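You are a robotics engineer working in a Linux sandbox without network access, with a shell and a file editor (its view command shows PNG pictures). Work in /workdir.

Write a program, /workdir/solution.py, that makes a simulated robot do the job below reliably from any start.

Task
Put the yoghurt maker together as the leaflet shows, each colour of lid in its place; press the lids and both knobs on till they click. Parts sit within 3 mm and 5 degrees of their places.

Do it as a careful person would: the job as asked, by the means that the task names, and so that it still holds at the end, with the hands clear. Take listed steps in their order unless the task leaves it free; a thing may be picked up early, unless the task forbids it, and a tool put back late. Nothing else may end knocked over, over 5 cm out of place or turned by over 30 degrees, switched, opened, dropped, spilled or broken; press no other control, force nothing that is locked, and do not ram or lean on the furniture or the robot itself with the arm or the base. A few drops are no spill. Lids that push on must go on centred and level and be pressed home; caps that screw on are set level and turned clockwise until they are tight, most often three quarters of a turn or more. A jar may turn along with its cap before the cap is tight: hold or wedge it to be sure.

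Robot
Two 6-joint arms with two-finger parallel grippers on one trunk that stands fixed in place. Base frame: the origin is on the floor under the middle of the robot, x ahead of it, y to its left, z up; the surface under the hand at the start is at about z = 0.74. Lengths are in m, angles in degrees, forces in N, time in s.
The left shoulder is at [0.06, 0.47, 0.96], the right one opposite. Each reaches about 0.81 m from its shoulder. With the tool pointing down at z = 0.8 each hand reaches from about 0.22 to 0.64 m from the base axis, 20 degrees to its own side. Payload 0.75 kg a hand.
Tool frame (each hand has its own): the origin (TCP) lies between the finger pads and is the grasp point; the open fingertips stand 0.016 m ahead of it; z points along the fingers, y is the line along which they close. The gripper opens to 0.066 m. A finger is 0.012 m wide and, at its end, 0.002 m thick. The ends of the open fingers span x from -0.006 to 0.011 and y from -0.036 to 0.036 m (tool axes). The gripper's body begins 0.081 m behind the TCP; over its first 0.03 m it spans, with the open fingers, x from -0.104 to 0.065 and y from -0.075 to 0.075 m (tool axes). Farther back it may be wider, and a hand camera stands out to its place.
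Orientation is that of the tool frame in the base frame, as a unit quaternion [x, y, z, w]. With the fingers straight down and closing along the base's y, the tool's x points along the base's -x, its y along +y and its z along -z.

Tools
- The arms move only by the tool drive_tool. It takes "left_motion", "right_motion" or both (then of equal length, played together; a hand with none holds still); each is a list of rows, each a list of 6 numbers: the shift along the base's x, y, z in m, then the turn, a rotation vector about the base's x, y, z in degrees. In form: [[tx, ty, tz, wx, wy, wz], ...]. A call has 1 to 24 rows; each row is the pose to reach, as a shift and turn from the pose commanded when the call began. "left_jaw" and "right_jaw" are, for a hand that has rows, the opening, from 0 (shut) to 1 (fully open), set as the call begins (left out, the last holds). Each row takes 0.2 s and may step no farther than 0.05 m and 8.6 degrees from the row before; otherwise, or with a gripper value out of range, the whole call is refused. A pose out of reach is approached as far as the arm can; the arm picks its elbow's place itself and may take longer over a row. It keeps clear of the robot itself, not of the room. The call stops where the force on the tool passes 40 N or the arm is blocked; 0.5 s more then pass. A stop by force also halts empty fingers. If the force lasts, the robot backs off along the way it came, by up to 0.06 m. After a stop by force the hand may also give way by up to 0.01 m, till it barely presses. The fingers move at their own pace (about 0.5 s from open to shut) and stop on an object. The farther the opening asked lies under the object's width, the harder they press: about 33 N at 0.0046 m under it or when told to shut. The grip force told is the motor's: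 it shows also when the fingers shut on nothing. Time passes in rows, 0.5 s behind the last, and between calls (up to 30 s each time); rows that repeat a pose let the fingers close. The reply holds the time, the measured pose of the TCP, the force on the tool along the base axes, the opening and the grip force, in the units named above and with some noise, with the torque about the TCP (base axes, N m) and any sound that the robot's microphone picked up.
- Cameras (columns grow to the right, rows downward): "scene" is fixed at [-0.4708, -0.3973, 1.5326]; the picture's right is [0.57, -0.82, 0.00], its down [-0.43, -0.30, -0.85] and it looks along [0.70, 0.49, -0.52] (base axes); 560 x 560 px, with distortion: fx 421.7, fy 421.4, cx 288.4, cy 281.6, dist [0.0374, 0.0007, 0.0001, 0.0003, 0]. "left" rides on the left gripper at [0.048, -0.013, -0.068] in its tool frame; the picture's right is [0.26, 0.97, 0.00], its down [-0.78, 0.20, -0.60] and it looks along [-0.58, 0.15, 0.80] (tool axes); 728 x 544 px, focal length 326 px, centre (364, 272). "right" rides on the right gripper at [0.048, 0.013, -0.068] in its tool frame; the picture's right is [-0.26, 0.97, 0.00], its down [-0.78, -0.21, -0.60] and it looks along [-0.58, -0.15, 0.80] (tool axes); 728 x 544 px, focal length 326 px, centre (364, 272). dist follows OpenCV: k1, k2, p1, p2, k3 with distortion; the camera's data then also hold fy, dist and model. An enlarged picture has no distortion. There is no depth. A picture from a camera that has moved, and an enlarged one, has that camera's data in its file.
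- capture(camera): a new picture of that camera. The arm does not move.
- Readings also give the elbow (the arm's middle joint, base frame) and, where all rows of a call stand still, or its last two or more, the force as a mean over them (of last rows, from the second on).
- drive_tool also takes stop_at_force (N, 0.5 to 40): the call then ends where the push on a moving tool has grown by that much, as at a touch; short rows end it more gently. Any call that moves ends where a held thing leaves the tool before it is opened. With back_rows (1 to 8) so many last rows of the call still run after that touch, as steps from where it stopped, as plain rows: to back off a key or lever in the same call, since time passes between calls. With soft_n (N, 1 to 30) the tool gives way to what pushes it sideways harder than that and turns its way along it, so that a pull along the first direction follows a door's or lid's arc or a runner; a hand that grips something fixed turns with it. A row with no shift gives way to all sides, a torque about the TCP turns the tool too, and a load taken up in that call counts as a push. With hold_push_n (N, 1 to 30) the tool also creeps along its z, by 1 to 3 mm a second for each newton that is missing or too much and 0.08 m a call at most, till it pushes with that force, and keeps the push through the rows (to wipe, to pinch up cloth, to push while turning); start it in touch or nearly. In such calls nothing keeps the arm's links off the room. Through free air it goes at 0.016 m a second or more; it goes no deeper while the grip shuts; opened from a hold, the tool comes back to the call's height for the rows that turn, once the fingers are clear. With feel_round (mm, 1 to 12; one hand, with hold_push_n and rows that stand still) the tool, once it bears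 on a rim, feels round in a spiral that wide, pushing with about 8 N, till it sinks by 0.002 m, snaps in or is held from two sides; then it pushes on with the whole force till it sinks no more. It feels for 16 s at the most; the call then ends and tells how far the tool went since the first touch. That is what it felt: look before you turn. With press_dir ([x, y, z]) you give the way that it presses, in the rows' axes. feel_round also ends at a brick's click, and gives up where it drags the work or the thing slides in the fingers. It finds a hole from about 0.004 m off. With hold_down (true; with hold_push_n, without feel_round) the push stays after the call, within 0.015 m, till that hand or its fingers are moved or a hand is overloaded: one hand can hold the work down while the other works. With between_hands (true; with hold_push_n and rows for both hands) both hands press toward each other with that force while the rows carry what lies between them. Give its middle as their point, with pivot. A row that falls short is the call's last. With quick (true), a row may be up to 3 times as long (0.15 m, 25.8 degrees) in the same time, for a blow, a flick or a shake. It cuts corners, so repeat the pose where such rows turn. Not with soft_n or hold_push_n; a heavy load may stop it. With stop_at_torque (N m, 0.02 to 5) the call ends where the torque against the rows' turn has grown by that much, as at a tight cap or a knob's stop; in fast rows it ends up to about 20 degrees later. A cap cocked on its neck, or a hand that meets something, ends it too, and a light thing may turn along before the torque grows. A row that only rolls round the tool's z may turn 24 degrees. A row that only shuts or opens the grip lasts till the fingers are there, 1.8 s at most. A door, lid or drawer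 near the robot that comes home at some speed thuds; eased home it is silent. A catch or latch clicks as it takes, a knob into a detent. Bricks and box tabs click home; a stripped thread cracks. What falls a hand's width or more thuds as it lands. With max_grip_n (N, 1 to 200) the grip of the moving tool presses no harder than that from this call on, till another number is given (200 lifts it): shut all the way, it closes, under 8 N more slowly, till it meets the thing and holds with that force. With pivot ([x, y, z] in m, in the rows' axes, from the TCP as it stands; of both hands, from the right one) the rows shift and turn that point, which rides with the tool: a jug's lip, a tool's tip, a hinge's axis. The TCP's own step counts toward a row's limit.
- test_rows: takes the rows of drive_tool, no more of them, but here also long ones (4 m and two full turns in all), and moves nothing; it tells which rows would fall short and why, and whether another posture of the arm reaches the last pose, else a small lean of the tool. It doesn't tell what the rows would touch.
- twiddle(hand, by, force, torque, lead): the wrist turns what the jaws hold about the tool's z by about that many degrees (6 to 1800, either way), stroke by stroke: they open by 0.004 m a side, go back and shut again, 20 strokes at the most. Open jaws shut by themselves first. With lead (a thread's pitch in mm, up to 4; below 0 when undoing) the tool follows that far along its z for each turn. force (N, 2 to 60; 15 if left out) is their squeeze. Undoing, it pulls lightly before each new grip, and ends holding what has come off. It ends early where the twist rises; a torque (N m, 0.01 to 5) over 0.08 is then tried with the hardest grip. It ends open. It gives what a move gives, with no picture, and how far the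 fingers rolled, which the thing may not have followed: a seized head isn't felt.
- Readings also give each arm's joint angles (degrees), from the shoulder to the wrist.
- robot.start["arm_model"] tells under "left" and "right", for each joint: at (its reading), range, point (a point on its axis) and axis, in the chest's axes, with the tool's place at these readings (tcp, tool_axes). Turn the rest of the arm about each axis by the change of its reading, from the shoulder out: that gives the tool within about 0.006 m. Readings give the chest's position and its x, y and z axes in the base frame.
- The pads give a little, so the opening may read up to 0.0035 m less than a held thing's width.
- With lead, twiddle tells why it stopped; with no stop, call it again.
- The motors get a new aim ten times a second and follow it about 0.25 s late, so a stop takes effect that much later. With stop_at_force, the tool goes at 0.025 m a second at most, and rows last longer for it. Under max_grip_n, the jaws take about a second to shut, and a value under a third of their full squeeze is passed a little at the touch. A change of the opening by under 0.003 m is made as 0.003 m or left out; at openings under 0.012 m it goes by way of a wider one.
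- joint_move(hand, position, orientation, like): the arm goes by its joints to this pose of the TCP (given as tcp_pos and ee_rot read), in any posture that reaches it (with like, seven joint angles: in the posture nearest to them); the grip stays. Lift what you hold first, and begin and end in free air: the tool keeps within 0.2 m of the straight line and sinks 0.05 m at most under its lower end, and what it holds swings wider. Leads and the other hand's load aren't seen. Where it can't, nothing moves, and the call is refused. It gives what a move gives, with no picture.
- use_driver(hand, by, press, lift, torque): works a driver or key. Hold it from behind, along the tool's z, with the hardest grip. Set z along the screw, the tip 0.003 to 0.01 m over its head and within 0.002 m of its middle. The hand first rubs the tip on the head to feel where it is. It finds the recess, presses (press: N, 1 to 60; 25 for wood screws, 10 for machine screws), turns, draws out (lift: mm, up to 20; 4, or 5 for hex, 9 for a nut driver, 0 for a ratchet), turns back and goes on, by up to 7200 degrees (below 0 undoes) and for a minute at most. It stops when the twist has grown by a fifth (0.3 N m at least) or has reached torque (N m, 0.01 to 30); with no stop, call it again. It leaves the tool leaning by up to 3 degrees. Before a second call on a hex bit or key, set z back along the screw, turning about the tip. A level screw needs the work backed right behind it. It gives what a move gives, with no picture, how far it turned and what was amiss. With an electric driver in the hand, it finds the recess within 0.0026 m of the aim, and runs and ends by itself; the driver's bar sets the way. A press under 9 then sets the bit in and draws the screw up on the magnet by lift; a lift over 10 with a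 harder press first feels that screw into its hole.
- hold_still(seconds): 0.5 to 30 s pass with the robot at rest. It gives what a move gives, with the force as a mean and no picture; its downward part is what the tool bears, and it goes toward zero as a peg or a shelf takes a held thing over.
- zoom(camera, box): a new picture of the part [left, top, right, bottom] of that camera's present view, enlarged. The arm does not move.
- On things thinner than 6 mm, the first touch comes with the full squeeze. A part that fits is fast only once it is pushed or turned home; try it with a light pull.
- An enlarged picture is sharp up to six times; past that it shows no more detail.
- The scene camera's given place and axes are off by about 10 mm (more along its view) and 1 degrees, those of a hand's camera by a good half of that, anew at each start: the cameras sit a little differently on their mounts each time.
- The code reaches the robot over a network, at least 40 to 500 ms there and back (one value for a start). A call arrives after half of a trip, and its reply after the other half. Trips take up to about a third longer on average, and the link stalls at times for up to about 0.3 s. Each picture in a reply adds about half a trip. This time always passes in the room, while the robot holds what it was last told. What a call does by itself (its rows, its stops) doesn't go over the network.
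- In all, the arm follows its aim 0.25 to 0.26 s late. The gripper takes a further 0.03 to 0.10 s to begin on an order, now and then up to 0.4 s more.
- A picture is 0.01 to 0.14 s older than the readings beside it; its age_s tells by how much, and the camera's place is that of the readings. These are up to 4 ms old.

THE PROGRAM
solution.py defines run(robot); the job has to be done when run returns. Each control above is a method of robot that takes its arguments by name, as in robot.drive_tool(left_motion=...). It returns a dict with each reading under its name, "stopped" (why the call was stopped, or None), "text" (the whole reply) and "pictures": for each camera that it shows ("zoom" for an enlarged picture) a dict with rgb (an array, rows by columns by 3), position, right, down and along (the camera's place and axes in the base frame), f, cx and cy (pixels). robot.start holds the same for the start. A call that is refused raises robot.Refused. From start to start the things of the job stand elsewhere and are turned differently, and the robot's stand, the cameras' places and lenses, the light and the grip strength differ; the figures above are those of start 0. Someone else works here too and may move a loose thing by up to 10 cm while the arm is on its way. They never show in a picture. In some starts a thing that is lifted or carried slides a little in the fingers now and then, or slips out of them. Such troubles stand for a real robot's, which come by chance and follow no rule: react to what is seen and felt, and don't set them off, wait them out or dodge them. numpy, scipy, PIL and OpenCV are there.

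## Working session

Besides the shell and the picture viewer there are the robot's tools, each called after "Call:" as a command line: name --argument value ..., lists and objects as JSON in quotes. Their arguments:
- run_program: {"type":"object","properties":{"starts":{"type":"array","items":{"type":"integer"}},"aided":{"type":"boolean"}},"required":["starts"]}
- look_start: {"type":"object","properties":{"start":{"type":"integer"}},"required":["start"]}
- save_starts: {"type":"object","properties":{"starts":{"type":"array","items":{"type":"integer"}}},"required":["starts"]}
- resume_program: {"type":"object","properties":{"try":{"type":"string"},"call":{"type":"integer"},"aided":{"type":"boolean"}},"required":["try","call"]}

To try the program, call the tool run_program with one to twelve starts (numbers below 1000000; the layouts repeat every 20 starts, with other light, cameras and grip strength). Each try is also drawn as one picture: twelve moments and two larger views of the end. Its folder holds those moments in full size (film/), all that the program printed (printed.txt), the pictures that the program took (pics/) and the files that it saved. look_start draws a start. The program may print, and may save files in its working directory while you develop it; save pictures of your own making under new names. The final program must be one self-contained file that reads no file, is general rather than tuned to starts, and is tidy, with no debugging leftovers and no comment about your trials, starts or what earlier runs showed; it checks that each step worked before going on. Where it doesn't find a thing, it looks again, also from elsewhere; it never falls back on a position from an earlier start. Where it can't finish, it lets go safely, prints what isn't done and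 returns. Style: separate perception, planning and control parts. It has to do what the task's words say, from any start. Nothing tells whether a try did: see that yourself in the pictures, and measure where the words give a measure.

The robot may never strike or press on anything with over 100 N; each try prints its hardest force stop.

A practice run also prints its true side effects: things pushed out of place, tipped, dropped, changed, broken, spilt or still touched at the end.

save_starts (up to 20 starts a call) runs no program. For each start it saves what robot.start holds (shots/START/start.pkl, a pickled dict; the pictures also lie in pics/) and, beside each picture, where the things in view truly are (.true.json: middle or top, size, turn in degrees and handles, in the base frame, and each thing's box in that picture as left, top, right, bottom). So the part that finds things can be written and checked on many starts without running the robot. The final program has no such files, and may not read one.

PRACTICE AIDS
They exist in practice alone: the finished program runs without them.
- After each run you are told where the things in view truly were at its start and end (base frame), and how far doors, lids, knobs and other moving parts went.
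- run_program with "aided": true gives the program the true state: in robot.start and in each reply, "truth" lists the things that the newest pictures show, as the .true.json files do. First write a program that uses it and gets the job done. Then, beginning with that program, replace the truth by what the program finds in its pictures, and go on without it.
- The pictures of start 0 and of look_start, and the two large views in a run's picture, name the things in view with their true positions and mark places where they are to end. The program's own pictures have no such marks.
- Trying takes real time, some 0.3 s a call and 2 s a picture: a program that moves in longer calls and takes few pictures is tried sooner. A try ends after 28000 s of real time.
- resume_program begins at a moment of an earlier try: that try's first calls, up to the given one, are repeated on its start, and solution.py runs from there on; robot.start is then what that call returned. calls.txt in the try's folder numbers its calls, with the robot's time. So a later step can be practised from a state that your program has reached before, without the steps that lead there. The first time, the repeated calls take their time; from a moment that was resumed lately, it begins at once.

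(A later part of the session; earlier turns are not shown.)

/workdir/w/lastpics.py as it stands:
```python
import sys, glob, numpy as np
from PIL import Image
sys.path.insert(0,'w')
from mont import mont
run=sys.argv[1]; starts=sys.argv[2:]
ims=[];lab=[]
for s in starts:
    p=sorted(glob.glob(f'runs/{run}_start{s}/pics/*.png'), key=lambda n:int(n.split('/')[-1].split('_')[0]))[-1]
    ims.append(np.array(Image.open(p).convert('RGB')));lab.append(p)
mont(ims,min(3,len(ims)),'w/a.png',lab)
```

View /workdir/runs/035_start132/film.png

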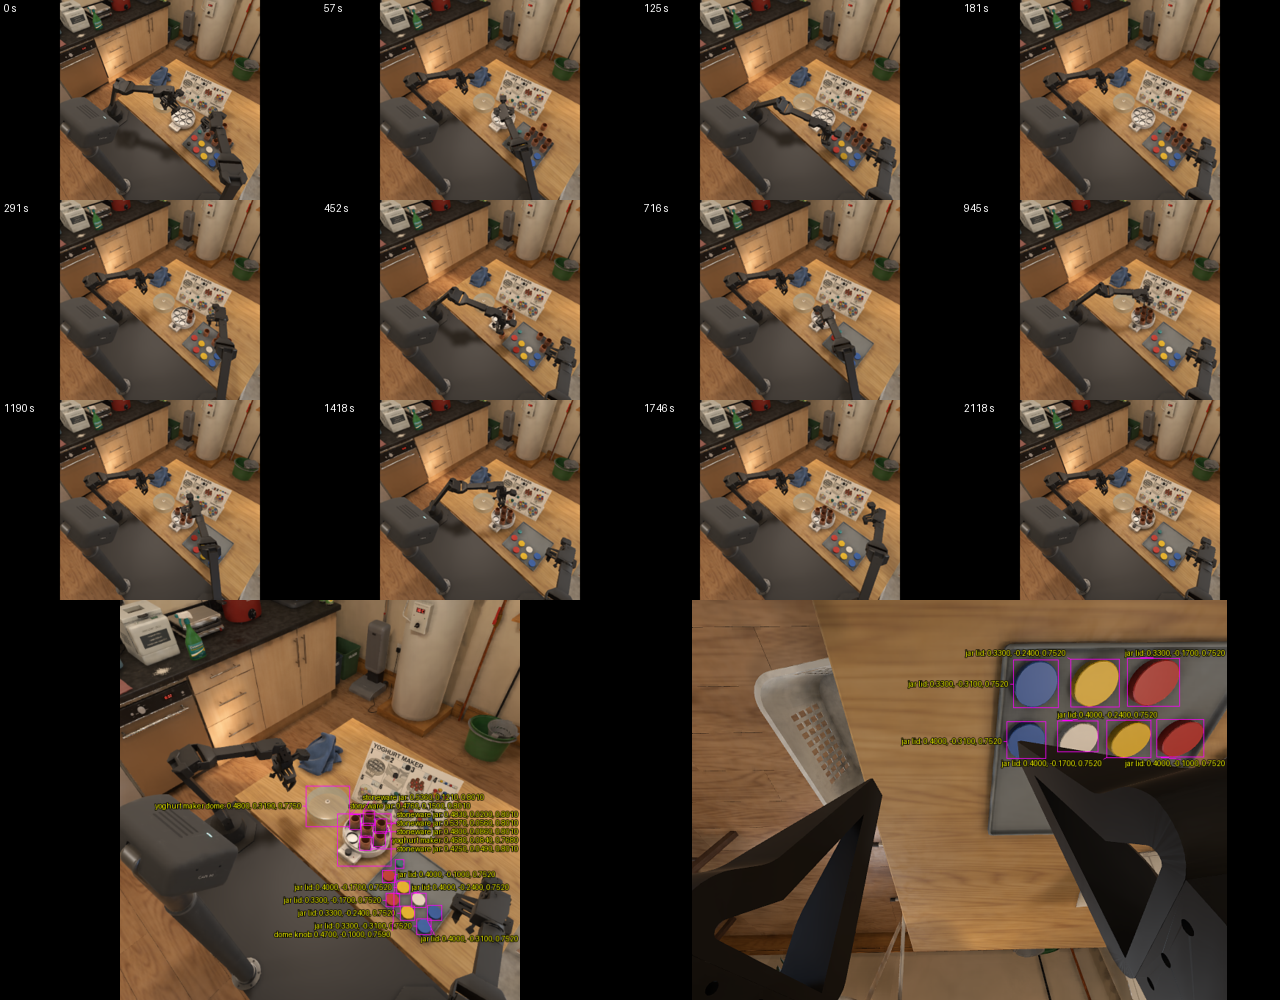

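```bash
cd /workdir && head -3 runs/035_start132/calls.txt | cut -c1-300; ls runs/035_start132/pics | wc -l; awk 'NR>=1 && NR<=480' runs/035_start132/calls.txt | cut -c1-110 | sed -n 60,260p
```

```text
1 3.2 s drive_tool
2 6.2 s drive_tool
3 10.0 s drive_tool
878
60 107.3 s capture
61 110.0 s drive_tool
62 110.2 s capture
63 125.5 s drive_tool
64 125.6 s capture
65 127.1 s drive_tool
66 128.6 s drive_tool
67 129.6 s drive_tool
68 130.5 s drive_tool
69 131.3 s drive_tool
70 132.4 s drive_tool
71 133.4 s drive_tool
72 134.8 s drive_tool
73 136.5 s drive_tool
74 140.1 s drive_tool
75 140.2 s capture
76 142.4 s drive_tool
77 143.4 s drive_tool
78 144.2 s drive_tool
79 145.2 s drive_tool
80 146.0 s drive_tool
81 147.0 s drive_tool
82 150.3 s drive_tool
83 153.3 s drive_tool
84 156.3 s drive_tool
85 157.4 s drive_tool
86 158.6 s drive_tool
87 160.3 s drive_tool
88 160.5 s capture
89 162.1 s drive_tool
90 164.0 s drive_tool
91 164.8 s drive_tool
92 165.7 s drive_tool
93 166.5 s drive_tool
94 169.9 s drive_tool
95 173.0 s drive_tool
96 174.2 s drive_tool
97 175.7 s drive_tool
98 175.9 s capture
99 181.1 s drive_tool
100 184.7 s drive_tool
101 184.9 s capture
102 186.2 s drive_tool
103 188.3 s drive_tool
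104 189.3 s drive_tool
105 190.5 s drive_tool
106 191.5 s drive_tool
107 192.5 s drive_tool
108 194.0 s drive_tool
109 195.7 s drive_tool
110 198.1 s drive_tool
111 198.2 s capture
112 200.0 s drive_tool
113 203.9 s drive_tool
114 205.2 s drive_tool
115 206.2 s drive_tool
116 207.4 s drive_tool
117 211.9 s drive_tool
118 216.3 s drive_tool
119 216.5 s capture
120 218.4 s drive_tool
121 220.3 s drive_tool
122 221.2 s drive_tool
123 222.2 s drive_tool
124 223.0 s drive_tool
125 224.0 s drive_tool
126 224.9 s drive_tool
127 226.0 s drive_tool
128 227.5 s drive_tool
129 229.2 s drive_tool
130 231.6 s drive_tool
131 231.7 s capture
132 234.3 s drive_tool
133 235.1 s drive_tool
134 236.0 s drive_tool
135 236.8 s drive_tool
136 237.7 s drive_tool
137 238.7 s drive_tool
138 239.5 s drive_tool
139 240.3 s drive_tool
140 241.3 s drive_tool
141 242.1 s drive_tool
142 242.9 s drive_tool
143 243.9 s drive_tool
144 247.3 s drive_tool
145 248.4 s drive_tool
146 249.6 s drive_tool
147 251.6 s drive_tool
148 251.7 s capture
149 256.4 s drive_tool
150 260.2 s drive_tool
151 260.4 s capture
152 261.9 s drive_tool
153 264.0 s drive_tool
154 264.9 s drive_tool
155 265.9 s drive_tool
156 267.4 s drive_tool
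157 269.2 s drive_tool
158 272.5 s drive_tool
159 272.6 s capture
160 275.0 s drive_tool
161 276.0 s drive_tool
162 277.1 s drive_tool
163 277.9 s drive_tool
164 279.0 s drive_tool
165 282.4 s drive_tool
166 283.4 s drive_tool
167 284.6 s drive_tool
168 285.9 s drive_tool
169 286.1 s capture
170 290.7 s drive_tool
171 290.9 s capture
172 292.0 s drive_tool
173 292.8 s drive_tool
174 295.4 s drive_tool
175 295.6 s capture
176 299.0 s drive_tool
177 299.1 s capture
178 301.8 s drive_tool
179 301.9 s capture
180 304.3 s drive_tool
181 304.4 s capture
182 306.6 s drive_tool
183 306.7 s capture
184 309.0 s drive_tool
185 309.2 s capture
186 311.5 s drive_tool
187 311.6 s capture
188 313.9 s drive_tool
189 314.0 s capture
190 316.5 s drive_tool
191 316.7 s capture
192 318.0 s drive_tool
193 322.7 s drive_tool
194 322.8 s capture
195 325.3 s drive_tool
196 325.4 s capture
197 327.8 s drive_tool
198 327.9 s capture
199 330.4 s drive_tool
200 330.5 s capture
201 332.9 s drive_tool
202 333.0 s capture
203 335.7 s drive_tool
204 335.8 s capture
205 346.2 s drive_tool
206 349.8 s drive_tool
207 350.0 s capture
208 351.8 s drive_tool
209 353.7 s drive_tool
210 354.5 s drive_tool
211 355.6 s drive_tool
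212 356.6 s drive_tool
213 357.6 s drive_tool
214 358.7 s drive_tool
215 360.2 s drive_tool
216 362.0 s drive_tool
217 364.4 s drive_tool
218 364.6 s capture
219 366.3 s drive_tool
220 371.3 s drive_tool
221 372.6 s drive_tool
222 373.4 s drive_tool
223 374.8 s drive_tool
224 379.1 s drive_tool
225 383.6 s drive_tool
226 383.7 s capture
227 385.7 s drive_tool
228 386.5 s drive_tool
229 388.8 s drive_tool
230 389.8 s drive_tool
231 390.8 s drive_tool
232 391.6 s drive_tool
233 393.2 s drive_tool
234 395.0 s drive_tool
235 397.7 s drive_tool
236 397.8 s capture
237 400.6 s drive_tool
238 401.6 s drive_tool
239 402.4 s drive_tool
240 403.3 s drive_tool
241 404.6 s drive_tool
242 407.6 s drive_tool
243 408.6 s drive_tool
244 409.9 s drive_tool
245 411.4 s drive_tool
246 411.5 s capture
247 416.7 s drive_tool
248 419.9 s drive_tool
249 420.1 s capture
250 421.6 s drive_tool
251 423.6 s drive_tool
252 424.4 s drive_tool
253 425.4 s drive_tool
254 426.4 s drive_tool
255 427.9 s drive_tool
256 429.8 s drive_tool
257 432.6 s drive_tool
258 432.8 s capture
259 434.5 s drive_tool
260 439.4 s drive_tool
```

```bash
cd /workdir && cat w/pics.py; ls src; wc -l src/*.py; grep -n "slipped" solution.py
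```

```text
import sys, glob, numpy as np
from PIL import Image
sys.path.insert(0,'w')
from mont import mont
def table(run):
    caps=[int(l.split()[0]) for l in open(f'runs/{run}/calls.txt') if 'capture' in l]
    ps=sorted(glob.glob(f'runs/{run}/pics/*.png'), key=lambda n:int(n.split('/')[-1].split('_')[0]))
    ps=[p for p in ps if not p.split('/')[-1].startswith('000')]
    return caps, ps
if __name__=='__main__':
    run=sys.argv[1]; cols=int(sys.argv[2]); calls=sys.argv[3:]
    caps,ps=table(run); print(len(caps),len(ps))
    m=dict(zip(caps,ps))
    ims=[];lab=[]
    for c in calls:
        p=m[int(c)]
        ims.append(np.array(Image.open(p).convert('RGB')));lab.append(c+' '+p.split('/')[-1])
    mont(ims,cols,'w/a.png',lab)
00_head.py
10_geometry.py
20_shapes.py
22_parts.py
25_model.py
30_fit.py
32_find.py
33_find_parts.py
35_calibration.py
40_world.py
45_plan.py
47_righting.py
60_arm.py
70_survey.py
80_job.py
    28 src/00_head.py
   111 src/10_geometry.py
    86 src/20_shapes.py
   134 src/22_parts.py
   134 src/25_model.py
   202 src/30_fit.py
   162 src/32_find.py
   209 src/33_find_parts.py
    75 src/35_calibration.py
   142 src/40_world.py
   216 src/45_plan.py
    75 src/47_righting.py
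   179 src/60_arm.py
   223 src/70_survey.py
   386 src/80_job.py
  2362 total
2055:            raise Slip(f"the {self.kind.name} has slipped from the fingers")
```

```bash
cd /workdir && cat src/80_job.py
```

```text
# ---------------------------------------------------------------------------
# Control: fetching and fitting the parts.
# ---------------------------------------------------------------------------

TOUCH = 24      # N; the joints' friction alone can read as two thirds of this


class Slip(Trouble):
    """A part has left the fingers."""


class Rethink(Exception):
    """A part is found lying otherwise than a leg was planned for."""


class Carry:
    """One leg's work for one arm: taking a part and setting it down again."""

    def __init__(self, surveyor, arm, leg):
        self.surveyor, self.world, self.arm, self.leg = surveyor, surveyor.world, arm, leg
        self.part, self.kind = leg.part, leg.part.kind
        self.headroom = 0 if is_upright(leg.part.pose) else TURNING_ROOM

    @property
    def foot(self):
        return (self.arm.pose @ self.arm.held)[:3, 3]

    def holding(self, like, foot):
        return holding(self.arm.held, like, foot)

    def aloft(self, point):
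        return np.r_[point[:2], self.world.travel_height() + self.headroom]

    def take(self):
        """Grasps and lifts the part."""
        self.grasp(self.sight_part(), self.part.pose)
        self.world.loose.remove(self.part)
        if is_upright(self.part.pose):
            self.world.add_spot(self.part.foot)
        self.lift()

    def sight_part(self):
        """Looks at the part from close above; gives the pose in which to grasp it."""
        world, arm, part, kind = self.world, self.arm, self.part, self.kind
        rise = sighting_rise(kind)
        high = max(world.travel_height() + 5 * MM - carry(self.leg.take, PINCH)[2], rise)
        self.surveyor.use(arm)
        self.surveyor.travel(arm, backed(self.leg.take, high), backed(self.leg.take, rise), rest=2,
                             opening=FULL_OPENING)
        view = arm.look()
        fit = fit_loose(view, part, world.screens(part))
        dbg('sighted',fit.support,fit.matched,(fit.pose[:3,3]-part.foot)/MM,fit.pose[2,3]/MM,colour_of(view,kind,fit.pose))
        if not fit.good(0.45, 40) or colour_of(view, kind, fit.pose) != part.colour:
            world.deserted.append(part)
            raise Trouble(f"the {kind.name} has gone from its place")
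        if self.surveyor.base_is_gone(view):
            raise Trouble("the base has gone from its place")
        change, part.pose = fit.pose @ inverse(part.pose), fit.pose
        if length(turn_vector(change[:3, :3])) > 25 * DEG:
            raise Rethink
        return change @ self.leg.take

    def grasp(self, goal, pose):
        """Lowers the open fingers to the goal, and shuts them on the part that has this pose."""
        arm, kind = self.arm, self.kind
        above = backed(goal, kind.height - kind.tips + 6 * MM)
        for _ in range(3):
            arm.move(above, pace=0.015, opening=wide_for(kind))
            dbg('above',(carry(above,PINCH)-carry(arm.pose,PINCH))/MM)
            arm.aim(PINCH, carry(above, PINCH), 2.5 * MM, above)
            arm.move(goal, pace=0.012, stop_at_force=TOUCH)
            dbg('down',(carry(goal,PINCH)-carry(arm.pose,PINCH))/MM)
            arm.settle(goal, PINCH, 1.4 * MM)
            dbg('settled',(carry(goal,PINCH)-carry(arm.pose,PINCH))/MM)
            if length(carry(goal, PINCH) - carry(arm.pose, PINCH)) < 3.5 * MM:
                break
        else:
            self.world.snags.extend(carry(arm.pose, finger_sections(arm.opening)[:, 0].mean(1)))
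            raise Trouble(f"something keeps the fingers from the {kind.name}")
        arm.set_opening(0)
        dbg('gripped',arm.opening/MM,arm.reply[arm.side+'_grip_force'])
        if abs(arm.opening - kind.width) > 4 * MM:
            raise Trouble(f"the fingers missed the {kind.name}")
        arm.held = inverse(arm.pose) @ pose
        arm.held[1, 3] = 0

    def lift(self):
        self.arm.rise(self.arm.held[:3, 3], self.aloft(self.foot)[2])
        self.check_grip()

    def check_grip(self):
        if self.arm.opening < self.kind.width / 2:
            self.arm.held = None
            raise Slip(f"the {self.kind.name} has slipped from the fingers")

    def look_over(self, like, foot, target):
        """Brings the part near this foot, to where the camera sees the target, and measures how
        the part lies in the fingers. Gives the picture, and the part as a screen in it."""
        arm = self.arm
        over = self.holding(like, self.aloft(foot))
        self.surveyor.use(arm)
        self.surveyor.travel(arm, overlook(arm.model, self.world, over, target), rest=2)
        self.check_grip()
        view = arm.look()
        for doubt in (1, 3):
            fit = fit_held(view, self.kind, arm.held, doubt)
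            dbg('held',fit.support,fit.matched,difference(inverse(view.tool)@fit.pose,arm.held)/np.repeat([MM,DEG],3),arm.opening/MM)
            if fit.good(0.5 if doubt == 1 else 0.4, 30):
                arm.held = inverse(view.tool) @ fit.pose
                break
        return view, [(self.kind.shape, view.tool @ arm.held)]

    def relay(self):
        """Sets the part down on the leg's spot."""
        like, spot = self.leg.leave, self.leg.spot
        if self.surveyor.base_is_gone(*self.look_over(like, spot, spot)):
            self.surveyor.find_base_again()
            raise Trouble("the base has gone from its place")
        self.put_down(like, spot)

    def put_down(self, like, spot):
        """Lowers the part till it rests on the spot, with the tool turned much like this."""
        arm = self.arm
        arm.move(self.holding(like, self.aloft(spot)))
        self.check_grip()
        arm.move(self.holding(like, spot + 10 * MM * UP), stop_at_force=TOUCH)
        if self.foot[2] < spot[2] + 20 * MM:
            arm.move(self.holding(like, spot - 1 * MM * UP), pace=0.006)
        for _ in range(2):
            if 1 * MM < self.foot[2] - spot[2] < 10 * MM:
                arm.dip(arm.held[:3, 3], spot[2] - 1 * MM)
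        dbg('put',(self.foot-spot)/MM,np.array(arm.reply[arm.side+'_wrist_force']))
        self.check_grip()
        if self.foot[2] > spot[2] + 5 * MM:
            raise Trouble(f"something is in the way under the {self.kind.name}")
        self.part.pose = resting(arm.pose @ arm.held, np.r_[self.foot[:2], spot[2]])
        self.world.loose.append(self.part)
        self.let_go()

    def let_go(self):
        """Opens the fingers and draws them up clear of everything."""
        arm = self.arm
        arm.held = None
        arm.set_opening(max(wide_for(self.kind), arm.opening))
        arm.rise(PINCH, self.world.travel_height() + 8 * MM)

    def give_up(self):
        """Leaves the hand empty and clear; a part that it still holds is set down first."""
        places = parking_places(self.world, self.leg) if self.arm.held is not None else ()
        for like, spot in islice(places, 4):
            with suppress(Trouble):
                self.lift()
                self.look_over(like, spot, spot)
                self.put_down(like, spot)
            if self.arm.held is None:
                break
        self.let_go()


class Fitting(Carry):
    """A carry that ends with the part home in its seat."""

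    PUSHES = (13, 16, 19)           # N, as much as the grip passes on without sliding
    TOP_PUSHES = (20, 25, 30, 35)   # N, with the fingertips
    NUDGES = [(0, 0, 0)] * 3 + [1.5 * MM * level(angle * DEG) for angle in (0, 180, 90, 270)]

    def __init__(self, surveyor, arm, leg, seat):
        super().__init__(surveyor, arm, leg)
        self.seat = seat

    def clicked(self):
        return "snap" in self.arm.sounds

    def insert(self):
        """Sets the part into its seat and lets go. One that slips out may have fallen into it."""
        self.arm.sounds = ""
        with suppress(Slip):
            for nudge in self.NUDGES:
                home = self.sight_seat() + nudge
                if self.enter(home) and self.push_home(home):
                    break
                self.lift()
            else:
                raise Trouble(f"the {self.seat.name} does not go in")
        self.seat.filled = True
        self.let_go()

    def sight_seat(self):
        """Looks at the seat past the held part; gives the point for the part's foot."""
        world, seat = self.world, self.seat
        view, screens = self.look_over(self.leg.leave, world.foot_of(seat), world.aim_for(seat))
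        if not self.surveyor.track_base(view, screens):
            self.surveyor.find_base_again()
            raise Trouble("the base has gone from its place")
        if tilt_of(self.leg.leave @ self.arm.held) > 8 * DEG:
            raise Trouble(f"the {self.kind.name} has turned in the fingers")
        if seat.under:
            foot = world.foot_of(seat.under)
            fit = fit_in_play(view, seat.under.kind, foot, screens + world.screens(seat.under))
            dbg('under',fit.support,fit.matched,(fit.pose[:3,3]-foot)/MM)
            if fit.good(0.55, 40):
                return world.foot_of(seat) + flat(fit.pose[:3, 3] - foot)
        return world.foot_of(seat)

    def enter(self, home):
        """Lowers the part into the mouth of its seat, and tells whether it went in."""
        arm, point, mouth = self.arm, self.arm.held[:3, 3], home + self.kind.lead * UP
        slope = arm.model.levers(arm.joints, point)[Arm.SHOULDER[0]]
        top, near, hover = (self.holding(self.leg.leave, place) for place in (
            self.aloft(home), mouth + 15 * MM * UP, mouth + 7 * MM * slope / slope[2]))
        arm.move(top, near)
        self.check_grip()
        for _ in range(4):
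            arm.move(hover, pace=0.01)
            if 3.5 * MM < self.foot[2] - mouth[2] < 11 * MM:
                break
        dbg('hover',(self.foot-home)/MM)
        arm.aim(point, mouth, 0.6 * MM, hover)
        dbg('aimed',(self.foot-home)/MM,tilt_of(arm.pose@arm.held)/DEG)
        arm.dip(point, mouth[2] - 5.5 * MM)
        dbg('dipped',(self.foot-home)/MM,tilt_of(arm.pose@arm.held)/DEG,np.array(arm.reply[arm.side+'_wrist_force']))
        if self.foot[2] > mouth[2] - 3 * MM:
            arm.press(shifted(arm.pose, -2 * MM * UP), point, 6)
            dbg('urged',(self.foot-home)/MM,tilt_of(arm.pose@arm.held)/DEG,np.array(arm.reply[arm.side+'_wrist_force']))
        self.check_grip()
        return self.foot[2] < mouth[2] - 2.5 * MM or self.clicked()

    def push_home(self, home):
        """Eases the part down or, if it is to click, presses a little harder each time till it
        does. Fingers that slide on it would squeeze it out, so that ends the pressing too.
        Tells whether the part is to stay."""
        arm, kind = self.arm, self.kind
        for force in self.PUSHES if kind.clicks else (4, 8):
            off = flat(self.foot - home)
            off = unit(off) * min(length(off), kind.play + 1.2 * MM)
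            goal = self.holding(arm.pose, home + off - 1 * MM * UP)
            arm.press(goal, carry(arm.held, kind.tips * UP), force)
            dbg('pressed',force,(self.foot-home)/MM,tilt_of(arm.pose@arm.held)/DEG,np.array(arm.reply[arm.side+'_wrist_force']),arm.opening/MM)
            self.check_grip()
            if self.clicked() or self.foot[2] < home[2] + (-3 if kind.clicks else 2) * MM:
                return True
        return self.foot[2] < home[2] + 0.45 * kind.lead

    def confirm(self):
        """Makes sure by sight that the part is home. One that has not clicked or stands proud
        is pressed with the fingertips; one that has missed its seat is fitted anew."""
        world, seat, kind = self.world, self.seat, self.kind
        for tries_left in (3, 2, 1, 0):
            pose = self.surveyor.inspect(self.arm, seat)
            if pose is None:
                break
            if world.sits(seat, pose) and (self.clicked() or not kind.clicks):
                return
            if not tries_left:
                if not world.sits(seat, pose):
                    break
                print(f"The {seat.name} is in its place, but no click was heard.")
                return
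            if kind.clicks and (self.clicked() or world.offset(seat, pose)[2] < kind.lead / 2):
                self.press_top(pose)
            else:
                seat.filled = False
                self.grasp_again(pose)
                self.lift()
                self.insert()
        if not self.clicked():
            seat.filled = False
            if seat.under and self.surveyor.inspect(self.arm, seat.under) is None:
                seat.under.filled = False
            raise Trouble(f"the {seat.name} is not in its place")

    def press_top(self, pose):
        """Presses on the middle of the part with the shut fingers, harder till it clicks."""
        arm, rotation = self.arm, self.leg.leave[:3, :3]
        tip, top = lowest_tip(rotation), carry(pose, self.kind.height * UP)
        high, hover, low = (pose_of(place - rotation @ tip, rotation)
                            for place in (self.aloft(top), top + 6 * MM * UP, top - 1 * MM * UP))
        self.surveyor.travel(arm, high, opening=0)
        arm.move(hover, pace=0.01)
        arm.aim(tip, top, 1.5 * MM, hover)
        dbg('tip',(carry(arm.pose,tip)-top)/MM)
        for force in self.TOP_PUSHES:
            arm.press(low, tip, force)
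            dbg('topped',force,(carry(arm.pose,tip)-top)/MM,np.array(arm.reply[arm.side+'_wrist_force']))
            if self.clicked():
                break
        arm.move(high)

    def grasp_again(self, pose):
        """Grasps the part where it is seen on the base."""
        middle = self.kind.tips * UP
        goal = shifted(self.leg.leave, carry(pose, middle) - middle - self.world.foot_of(self.seat))
        high = self.aloft(carry(goal, PINCH)) + 15 * MM * UP
        self.surveyor.travel(self.arm, shifted(goal, high - carry(goal, PINCH)))
        self.grasp(goal, pose)

    def centre_dome(self):
        """Slides the dome by its knob to the middle of the play that it has on the base."""
        world, arm = self.world, self.arm
        for _ in range(5):
            pose = self.surveyor.inspect(arm, world.dome)
            if pose is None or length(flat(world.offset(world.dome, pose))) < 1.5 * MM:
                return
            home = world.foot_of(self.seat)
            dbg('NOTE centring',world.offset(world.dome,pose)/MM)
            self.grasp_again(standing(home + flat(world.offset(world.dome, pose))))
            arm.settle(self.holding(arm.pose, home), arm.held[:3, 3], 0.6 * MM)
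            self.let_go()


class Assembler:
    """Brings the parts to their seats, one at a time and in the leaflet's order."""

    LEGS = 7
    SETBACKS = 7        # in a row

    def __init__(self, robot):
        self.world = World()
        self.surveyor = Surveyor(robot, self.world)
        self.arms = {arm.model: arm for arm in self.surveyor.arms}
        self.last_taken = []    # where the last part was to be taken

    def assemble(self):
        self.surveyor.read_leaflet(self.surveyor.calibrate())
        self.surveyor.find_box()
        self.surveyor.survey()
        self.work()

    def work(self):
        setbacks = 0
        while empty := self.world.next_seats():
            try:
                if setbacks:
                    self.surveyor.find_base_again()
                    self.surveyor.survey(*self.last_taken)
                self.fill(next_seat(self.arms, self.world, empty))
                setbacks = 0
            except Trouble as trouble:
                dbg('TROUBLE',trouble)
                setbacks += 1
                if setbacks > self.SETBACKS:
                    raise Failure(str(trouble)) from trouble
                print(f"Looking again: {trouble}.")

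    def fill(self, seat):
        """Brings a part to the seat, by way of the table where one grasp will not do."""
        for _ in range(self.LEGS):
            leg = righting_leg(self.arms, self.world) or plan_leg(self.arms, self.world, seat)
            if leg is None:
                break
            self.last_taken = [leg.part.foot]
            job = Fitting(self.surveyor, self.arms[leg.model], leg, seat)
            dbg('=====',seat.name,seat.colour,job.arm.side,'tilt',TILTS[leg.tilt]/DEG if leg.tilt is not None else 'TURN','from',leg.part.foot/MM,'spot',leg.spot)
            try:
                job.take()
                if leg.spot is not None:
                    job.relay()
                    continue
                job.insert()
                job.confirm()
                if seat is self.world.handle:
                    job.centre_dome()
                return
            except Rethink:
                job.give_up()
            except (Trouble, Failure):
                job.give_up()
                raise
        raise Trouble(f"no way was found to fit the {seat.name}")

    def withdraw(self):
        """Takes both hands away from the work."""
        for arm in self.surveyor.nearest_first():
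            with suppress(Trouble):
                self.surveyor.rest(arm)


def run(robot):
    assembler = Assembler(robot)
    try:
        assembler.assemble()
        print("The yoghurt maker is put together.")
    except (Trouble, Failure) as mishap:
        left = ", ".join(seat.name for seat in assembler.world.seats if not seat.filled)
        print(f"Stopped: {mishap}. Not fitted: {left}.")
    assembler.withdraw()
```

```bash
cd /workdir && sed -n 260,480p runs/035_start132/calls.txt | awk '{printf "%s:%s%s  ", $1,$2,($4=="capture"?"C":"")} END{print ""}'; ls runs/035_start132/pics | head -30
```

```text
260:439.4  261:440.7  262:441.5  263:443.1  264:447.3  265:451.8  266:452.0C  267:453.9  268:454.8  269:456.9  270:457.9  271:458.9  272:459.9  273:460.9  274:462.0  275:463.5  276:465.3  277:467.9  278:468.1C  279:470.4  280:471.4  281:472.2  282:473.0  283:473.9  284:474.7  285:475.5  286:476.4  287:477.2  288:478.0  289:478.8  290:479.6  291:480.5  292:481.3  293:482.3  294:485.5  295:486.6  296:487.8  297:489.3  298:489.4C  299:493.9  300:496.5  301:496.6C  302:498.4  303:499.2  304:500.0  305:502.5  306:503.4  307:504.9  308:506.8  309:510.4  310:510.5C  311:512.9  312:513.7  313:514.5  314:515.3  315:516.1  316:517.0  317:517.8  318:518.6  319:519.4  320:520.2  321:521.3  322:524.7  323:525.7  324:527.0  325:528.3  326:528.4C  327:533.5  328:533.7C  329:535.4  330:537.3  331:538.4  332:539.2  333:540.2  334:541.7  335:543.5  336:546.6  337:546.7C  338:548.5  339:553.4  340:554.5  341:555.5  342:557.1  343:561.1  344:565.8  345:565.9C  346:567.9  347:569.9  348:570.7  349:571.7  350:572.6  351:573.4  352:574.4  353:575.9  354:577.8  355:580.4  356:580.5C  357:582.9  358:583.9  359:584.7  360:585.5  361:586.5  362:587.3  363:588.1  364:589.0  365:590.0  366:593.0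  367:596.2  368:597.3  369:598.5  370:600.1  371:600.4C  372:605.2  373:608.5  374:608.6C  375:610.2  376:611.0  377:613.2  378:614.0  379:615.0  380:616.0  381:617.1  382:618.9  383:622.4  384:622.5C  385:624.4  386:629.3  387:630.5  388:631.5  389:633.2  390:637.3  391:641.7  392:641.9C  393:644.0  394:646.0  395:647.0  396:648.0  397:649.0  398:650.5  399:653.1  400:654.4  401:656.9  402:657.0C  403:660.0  404:660.1C  405:662.5  406:662.6C  407:664.7  408:664.8C  409:667.3  410:667.4C  411:669.8  412:669.9C  413:672.6  414:672.7C  415:674.1  416:677.7  417:677.8C  418:679.6  419:679.7C  420:682.0  421:682.1C  422:684.3  423:684.4C  424:686.7  425:686.9C  426:689.2  427:689.3C  428:691.6  429:691.8C  430:694.2  431:694.4C  432:716.2  433:716.3C  434:718.0  435:718.2C  436:720.5  437:720.6C  438:722.9  439:723.1C  440:725.4  441:725.5C  442:727.9  443:728.0C  444:730.3  445:730.5C  446:733.4  447:733.5C  448:736.1  449:736.2C  450:738.9  451:739.0C  452:741.8  453:741.9C  454:745.8  455:745.9C  456:747.3  457:751.4  458:751.5C  459:753.8  460:753.9C  461:756.1  462:756.2C  463:758.7  464:758.8C  465:761.1  466:761.3C  467:763.2  468:763.3C  469:765.8  470:766.0C  471:768.7  472:768.8C  473:771.5  474:771.6C  475:801.9  476:806.0  477:806.1C  478:808.3  479:808.4C  480:810.7  
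000_left.json
000_left.png
000_right.json
000_right.png
000_scene.json
000_scene.png
005_left.json
005_left.png
008_left.json
008_left.png
010_left.json
010_left.png
013_left.json
013_left.png
015_left.json
015_left.png
018_left.json
018_left.png
020_left.json
020_left.png
023_left.json
023_left.png
027_right.json
027_right.png
029_right.json
029_right.png
032_right.json
032_right.png
034_right.json
034_right.png
```

```bash
cd /workdir && rm -f w/a.png && python w/pics.py 035_start132 3 371 374 384 392 402 404 406 408 410
```

```text
436 436
```

View /workdir/w/a.png

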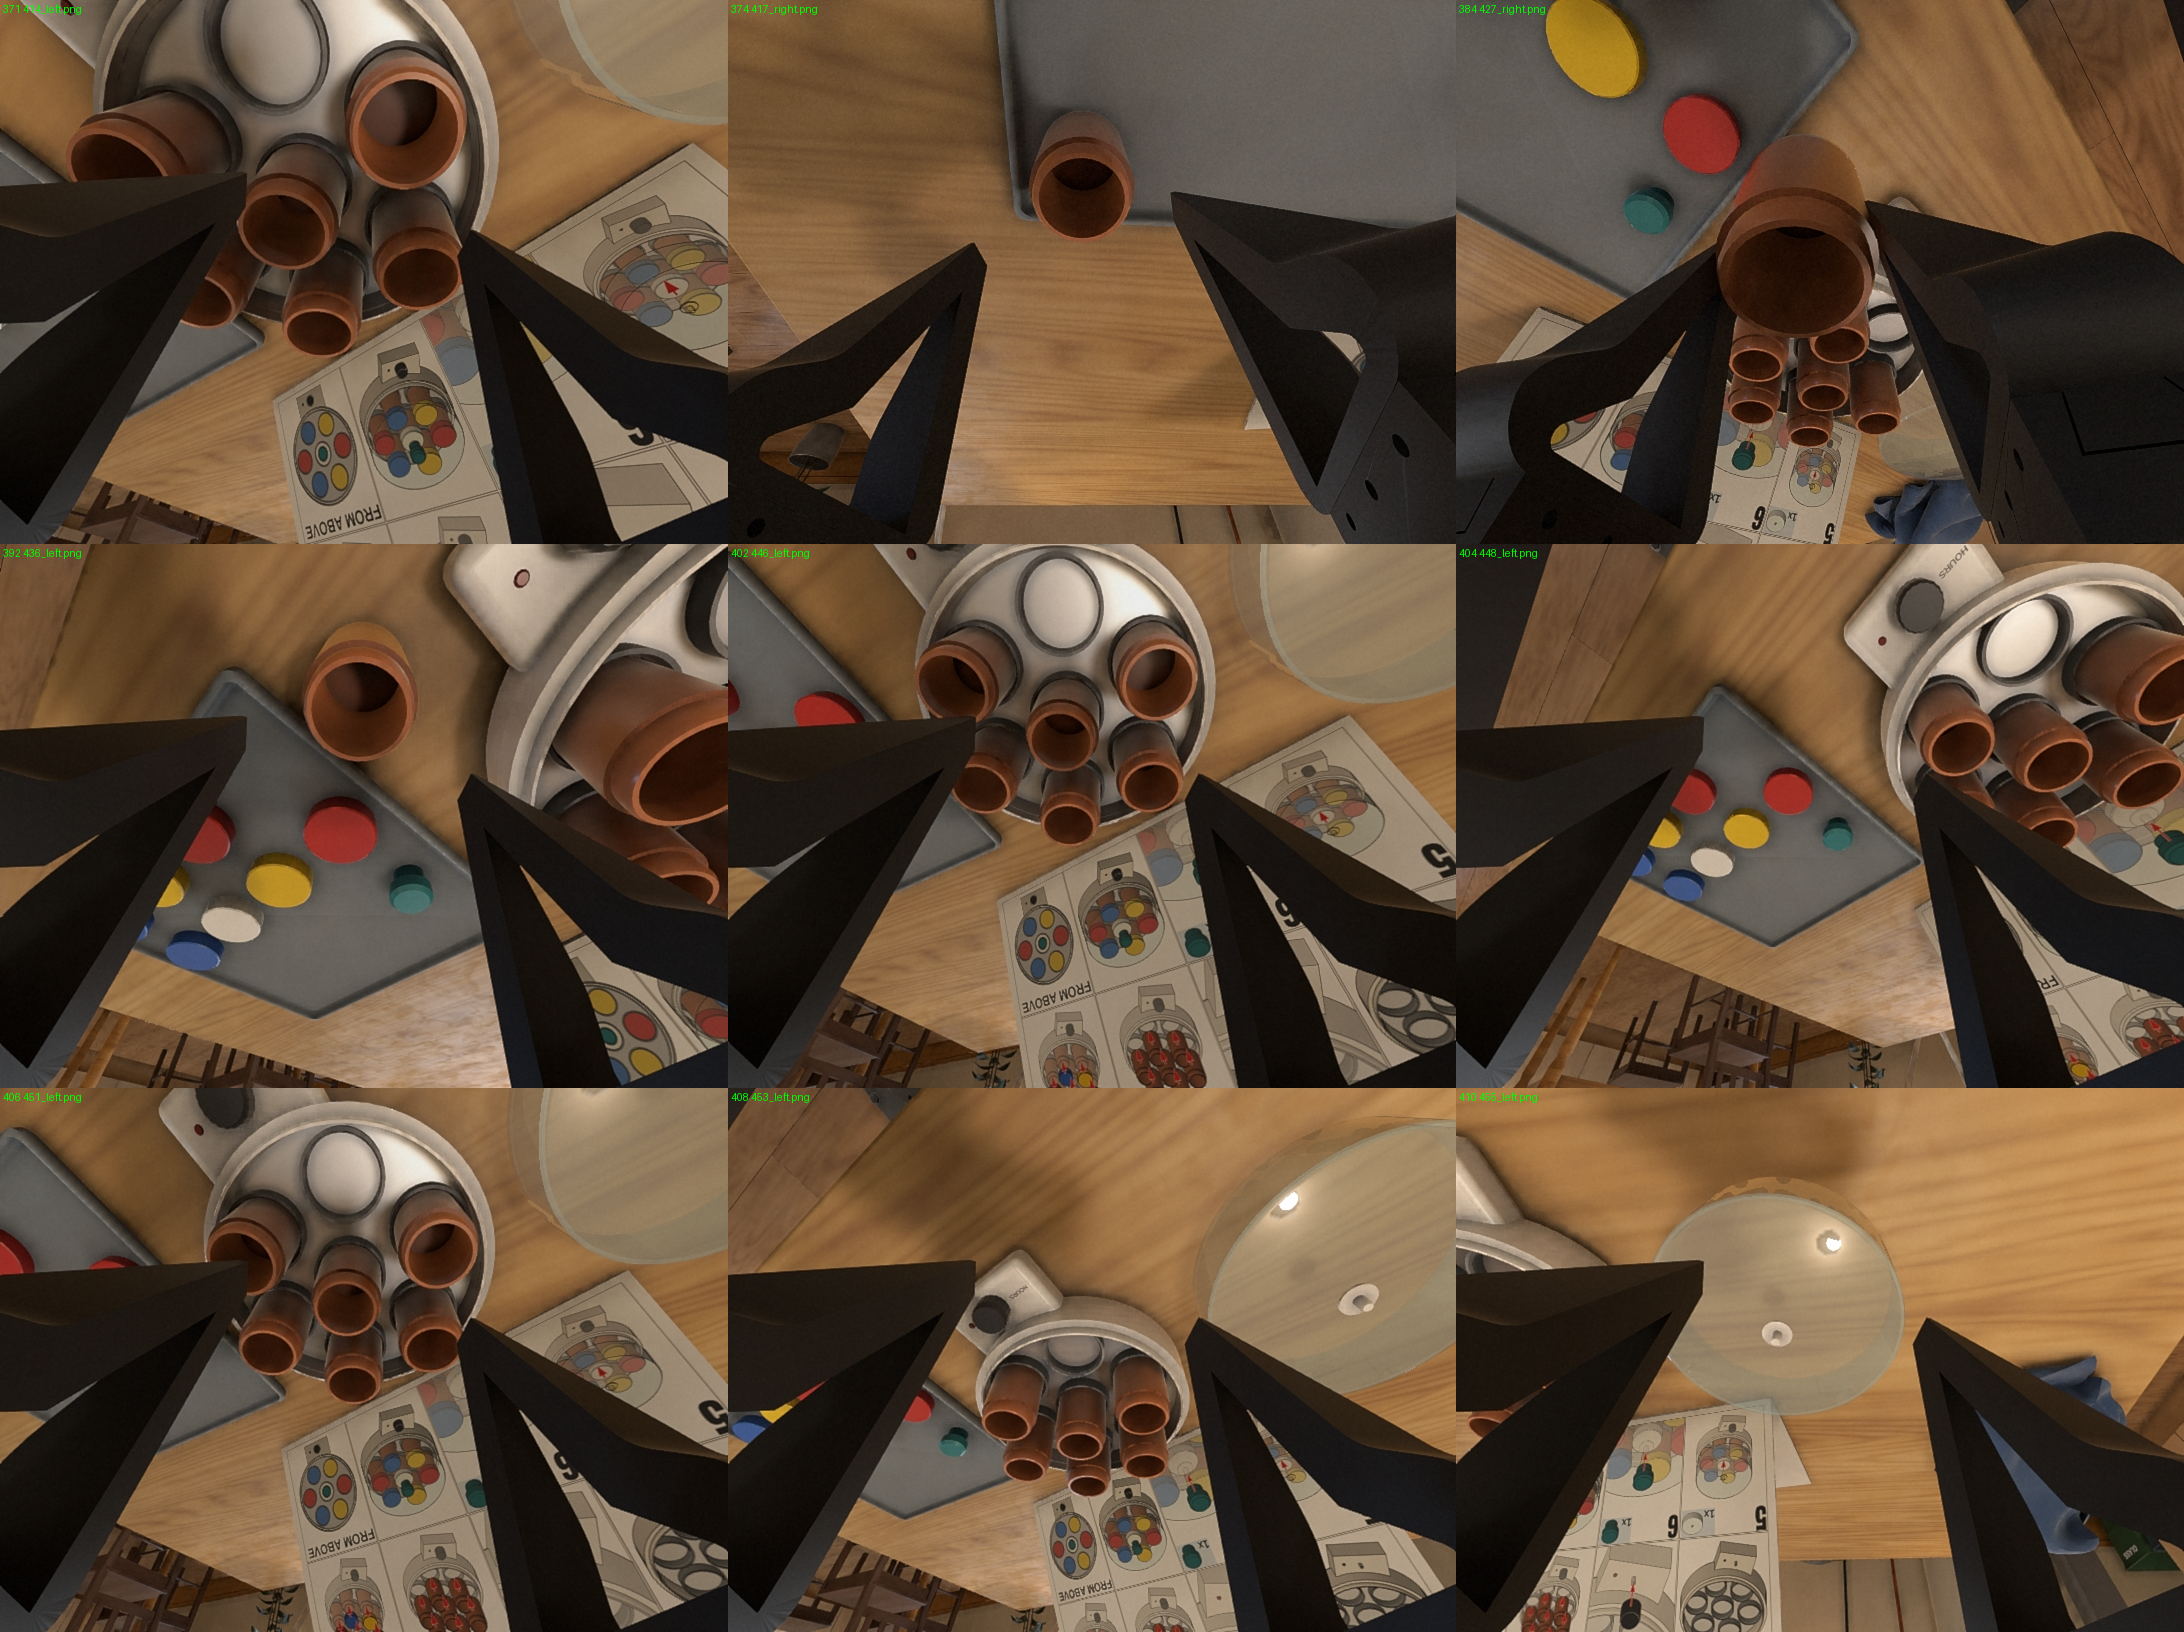

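```bash
cd /workdir && rm -f w/a.png && python w/lastpics.py 034 120 121 122 123 124 125 126 && cp w/a.png w/a034.png && rm -f w/a.png && python w/lastpics.py 035 127 128 129 131 133 && cp w/a.png w/a035.png; for r in runs/034_* runs/035_*; do echo "$r: $(tail -1 $r/printed.txt | cut -c1-100)"; done
```

```text
runs/034_start120: The yoghurt maker is put together.
runs/034_start121: The yoghurt maker is put together.
runs/034_start122: The yoghurt maker is put together.
runs/034_start123: The yoghurt maker is put together.
runs/034_start124: The yoghurt maker is put together.
runs/034_start125: The yoghurt maker is put together.
runs/034_start126: The yoghurt maker is put together.
runs/035_start127: The yoghurt maker is put together.
runs/035_start128: The yoghurt maker is put together.
runs/035_start129: The yoghurt maker is put together.
runs/035_start131: The yoghurt maker is put together.
runs/035_start132: Stopped: no way was found to fit the jar 4. Not fitted: jar 4, lid of jar 1, lid of jar 2, lid of ja
runs/035_start133: The yoghurt maker is put together.
```

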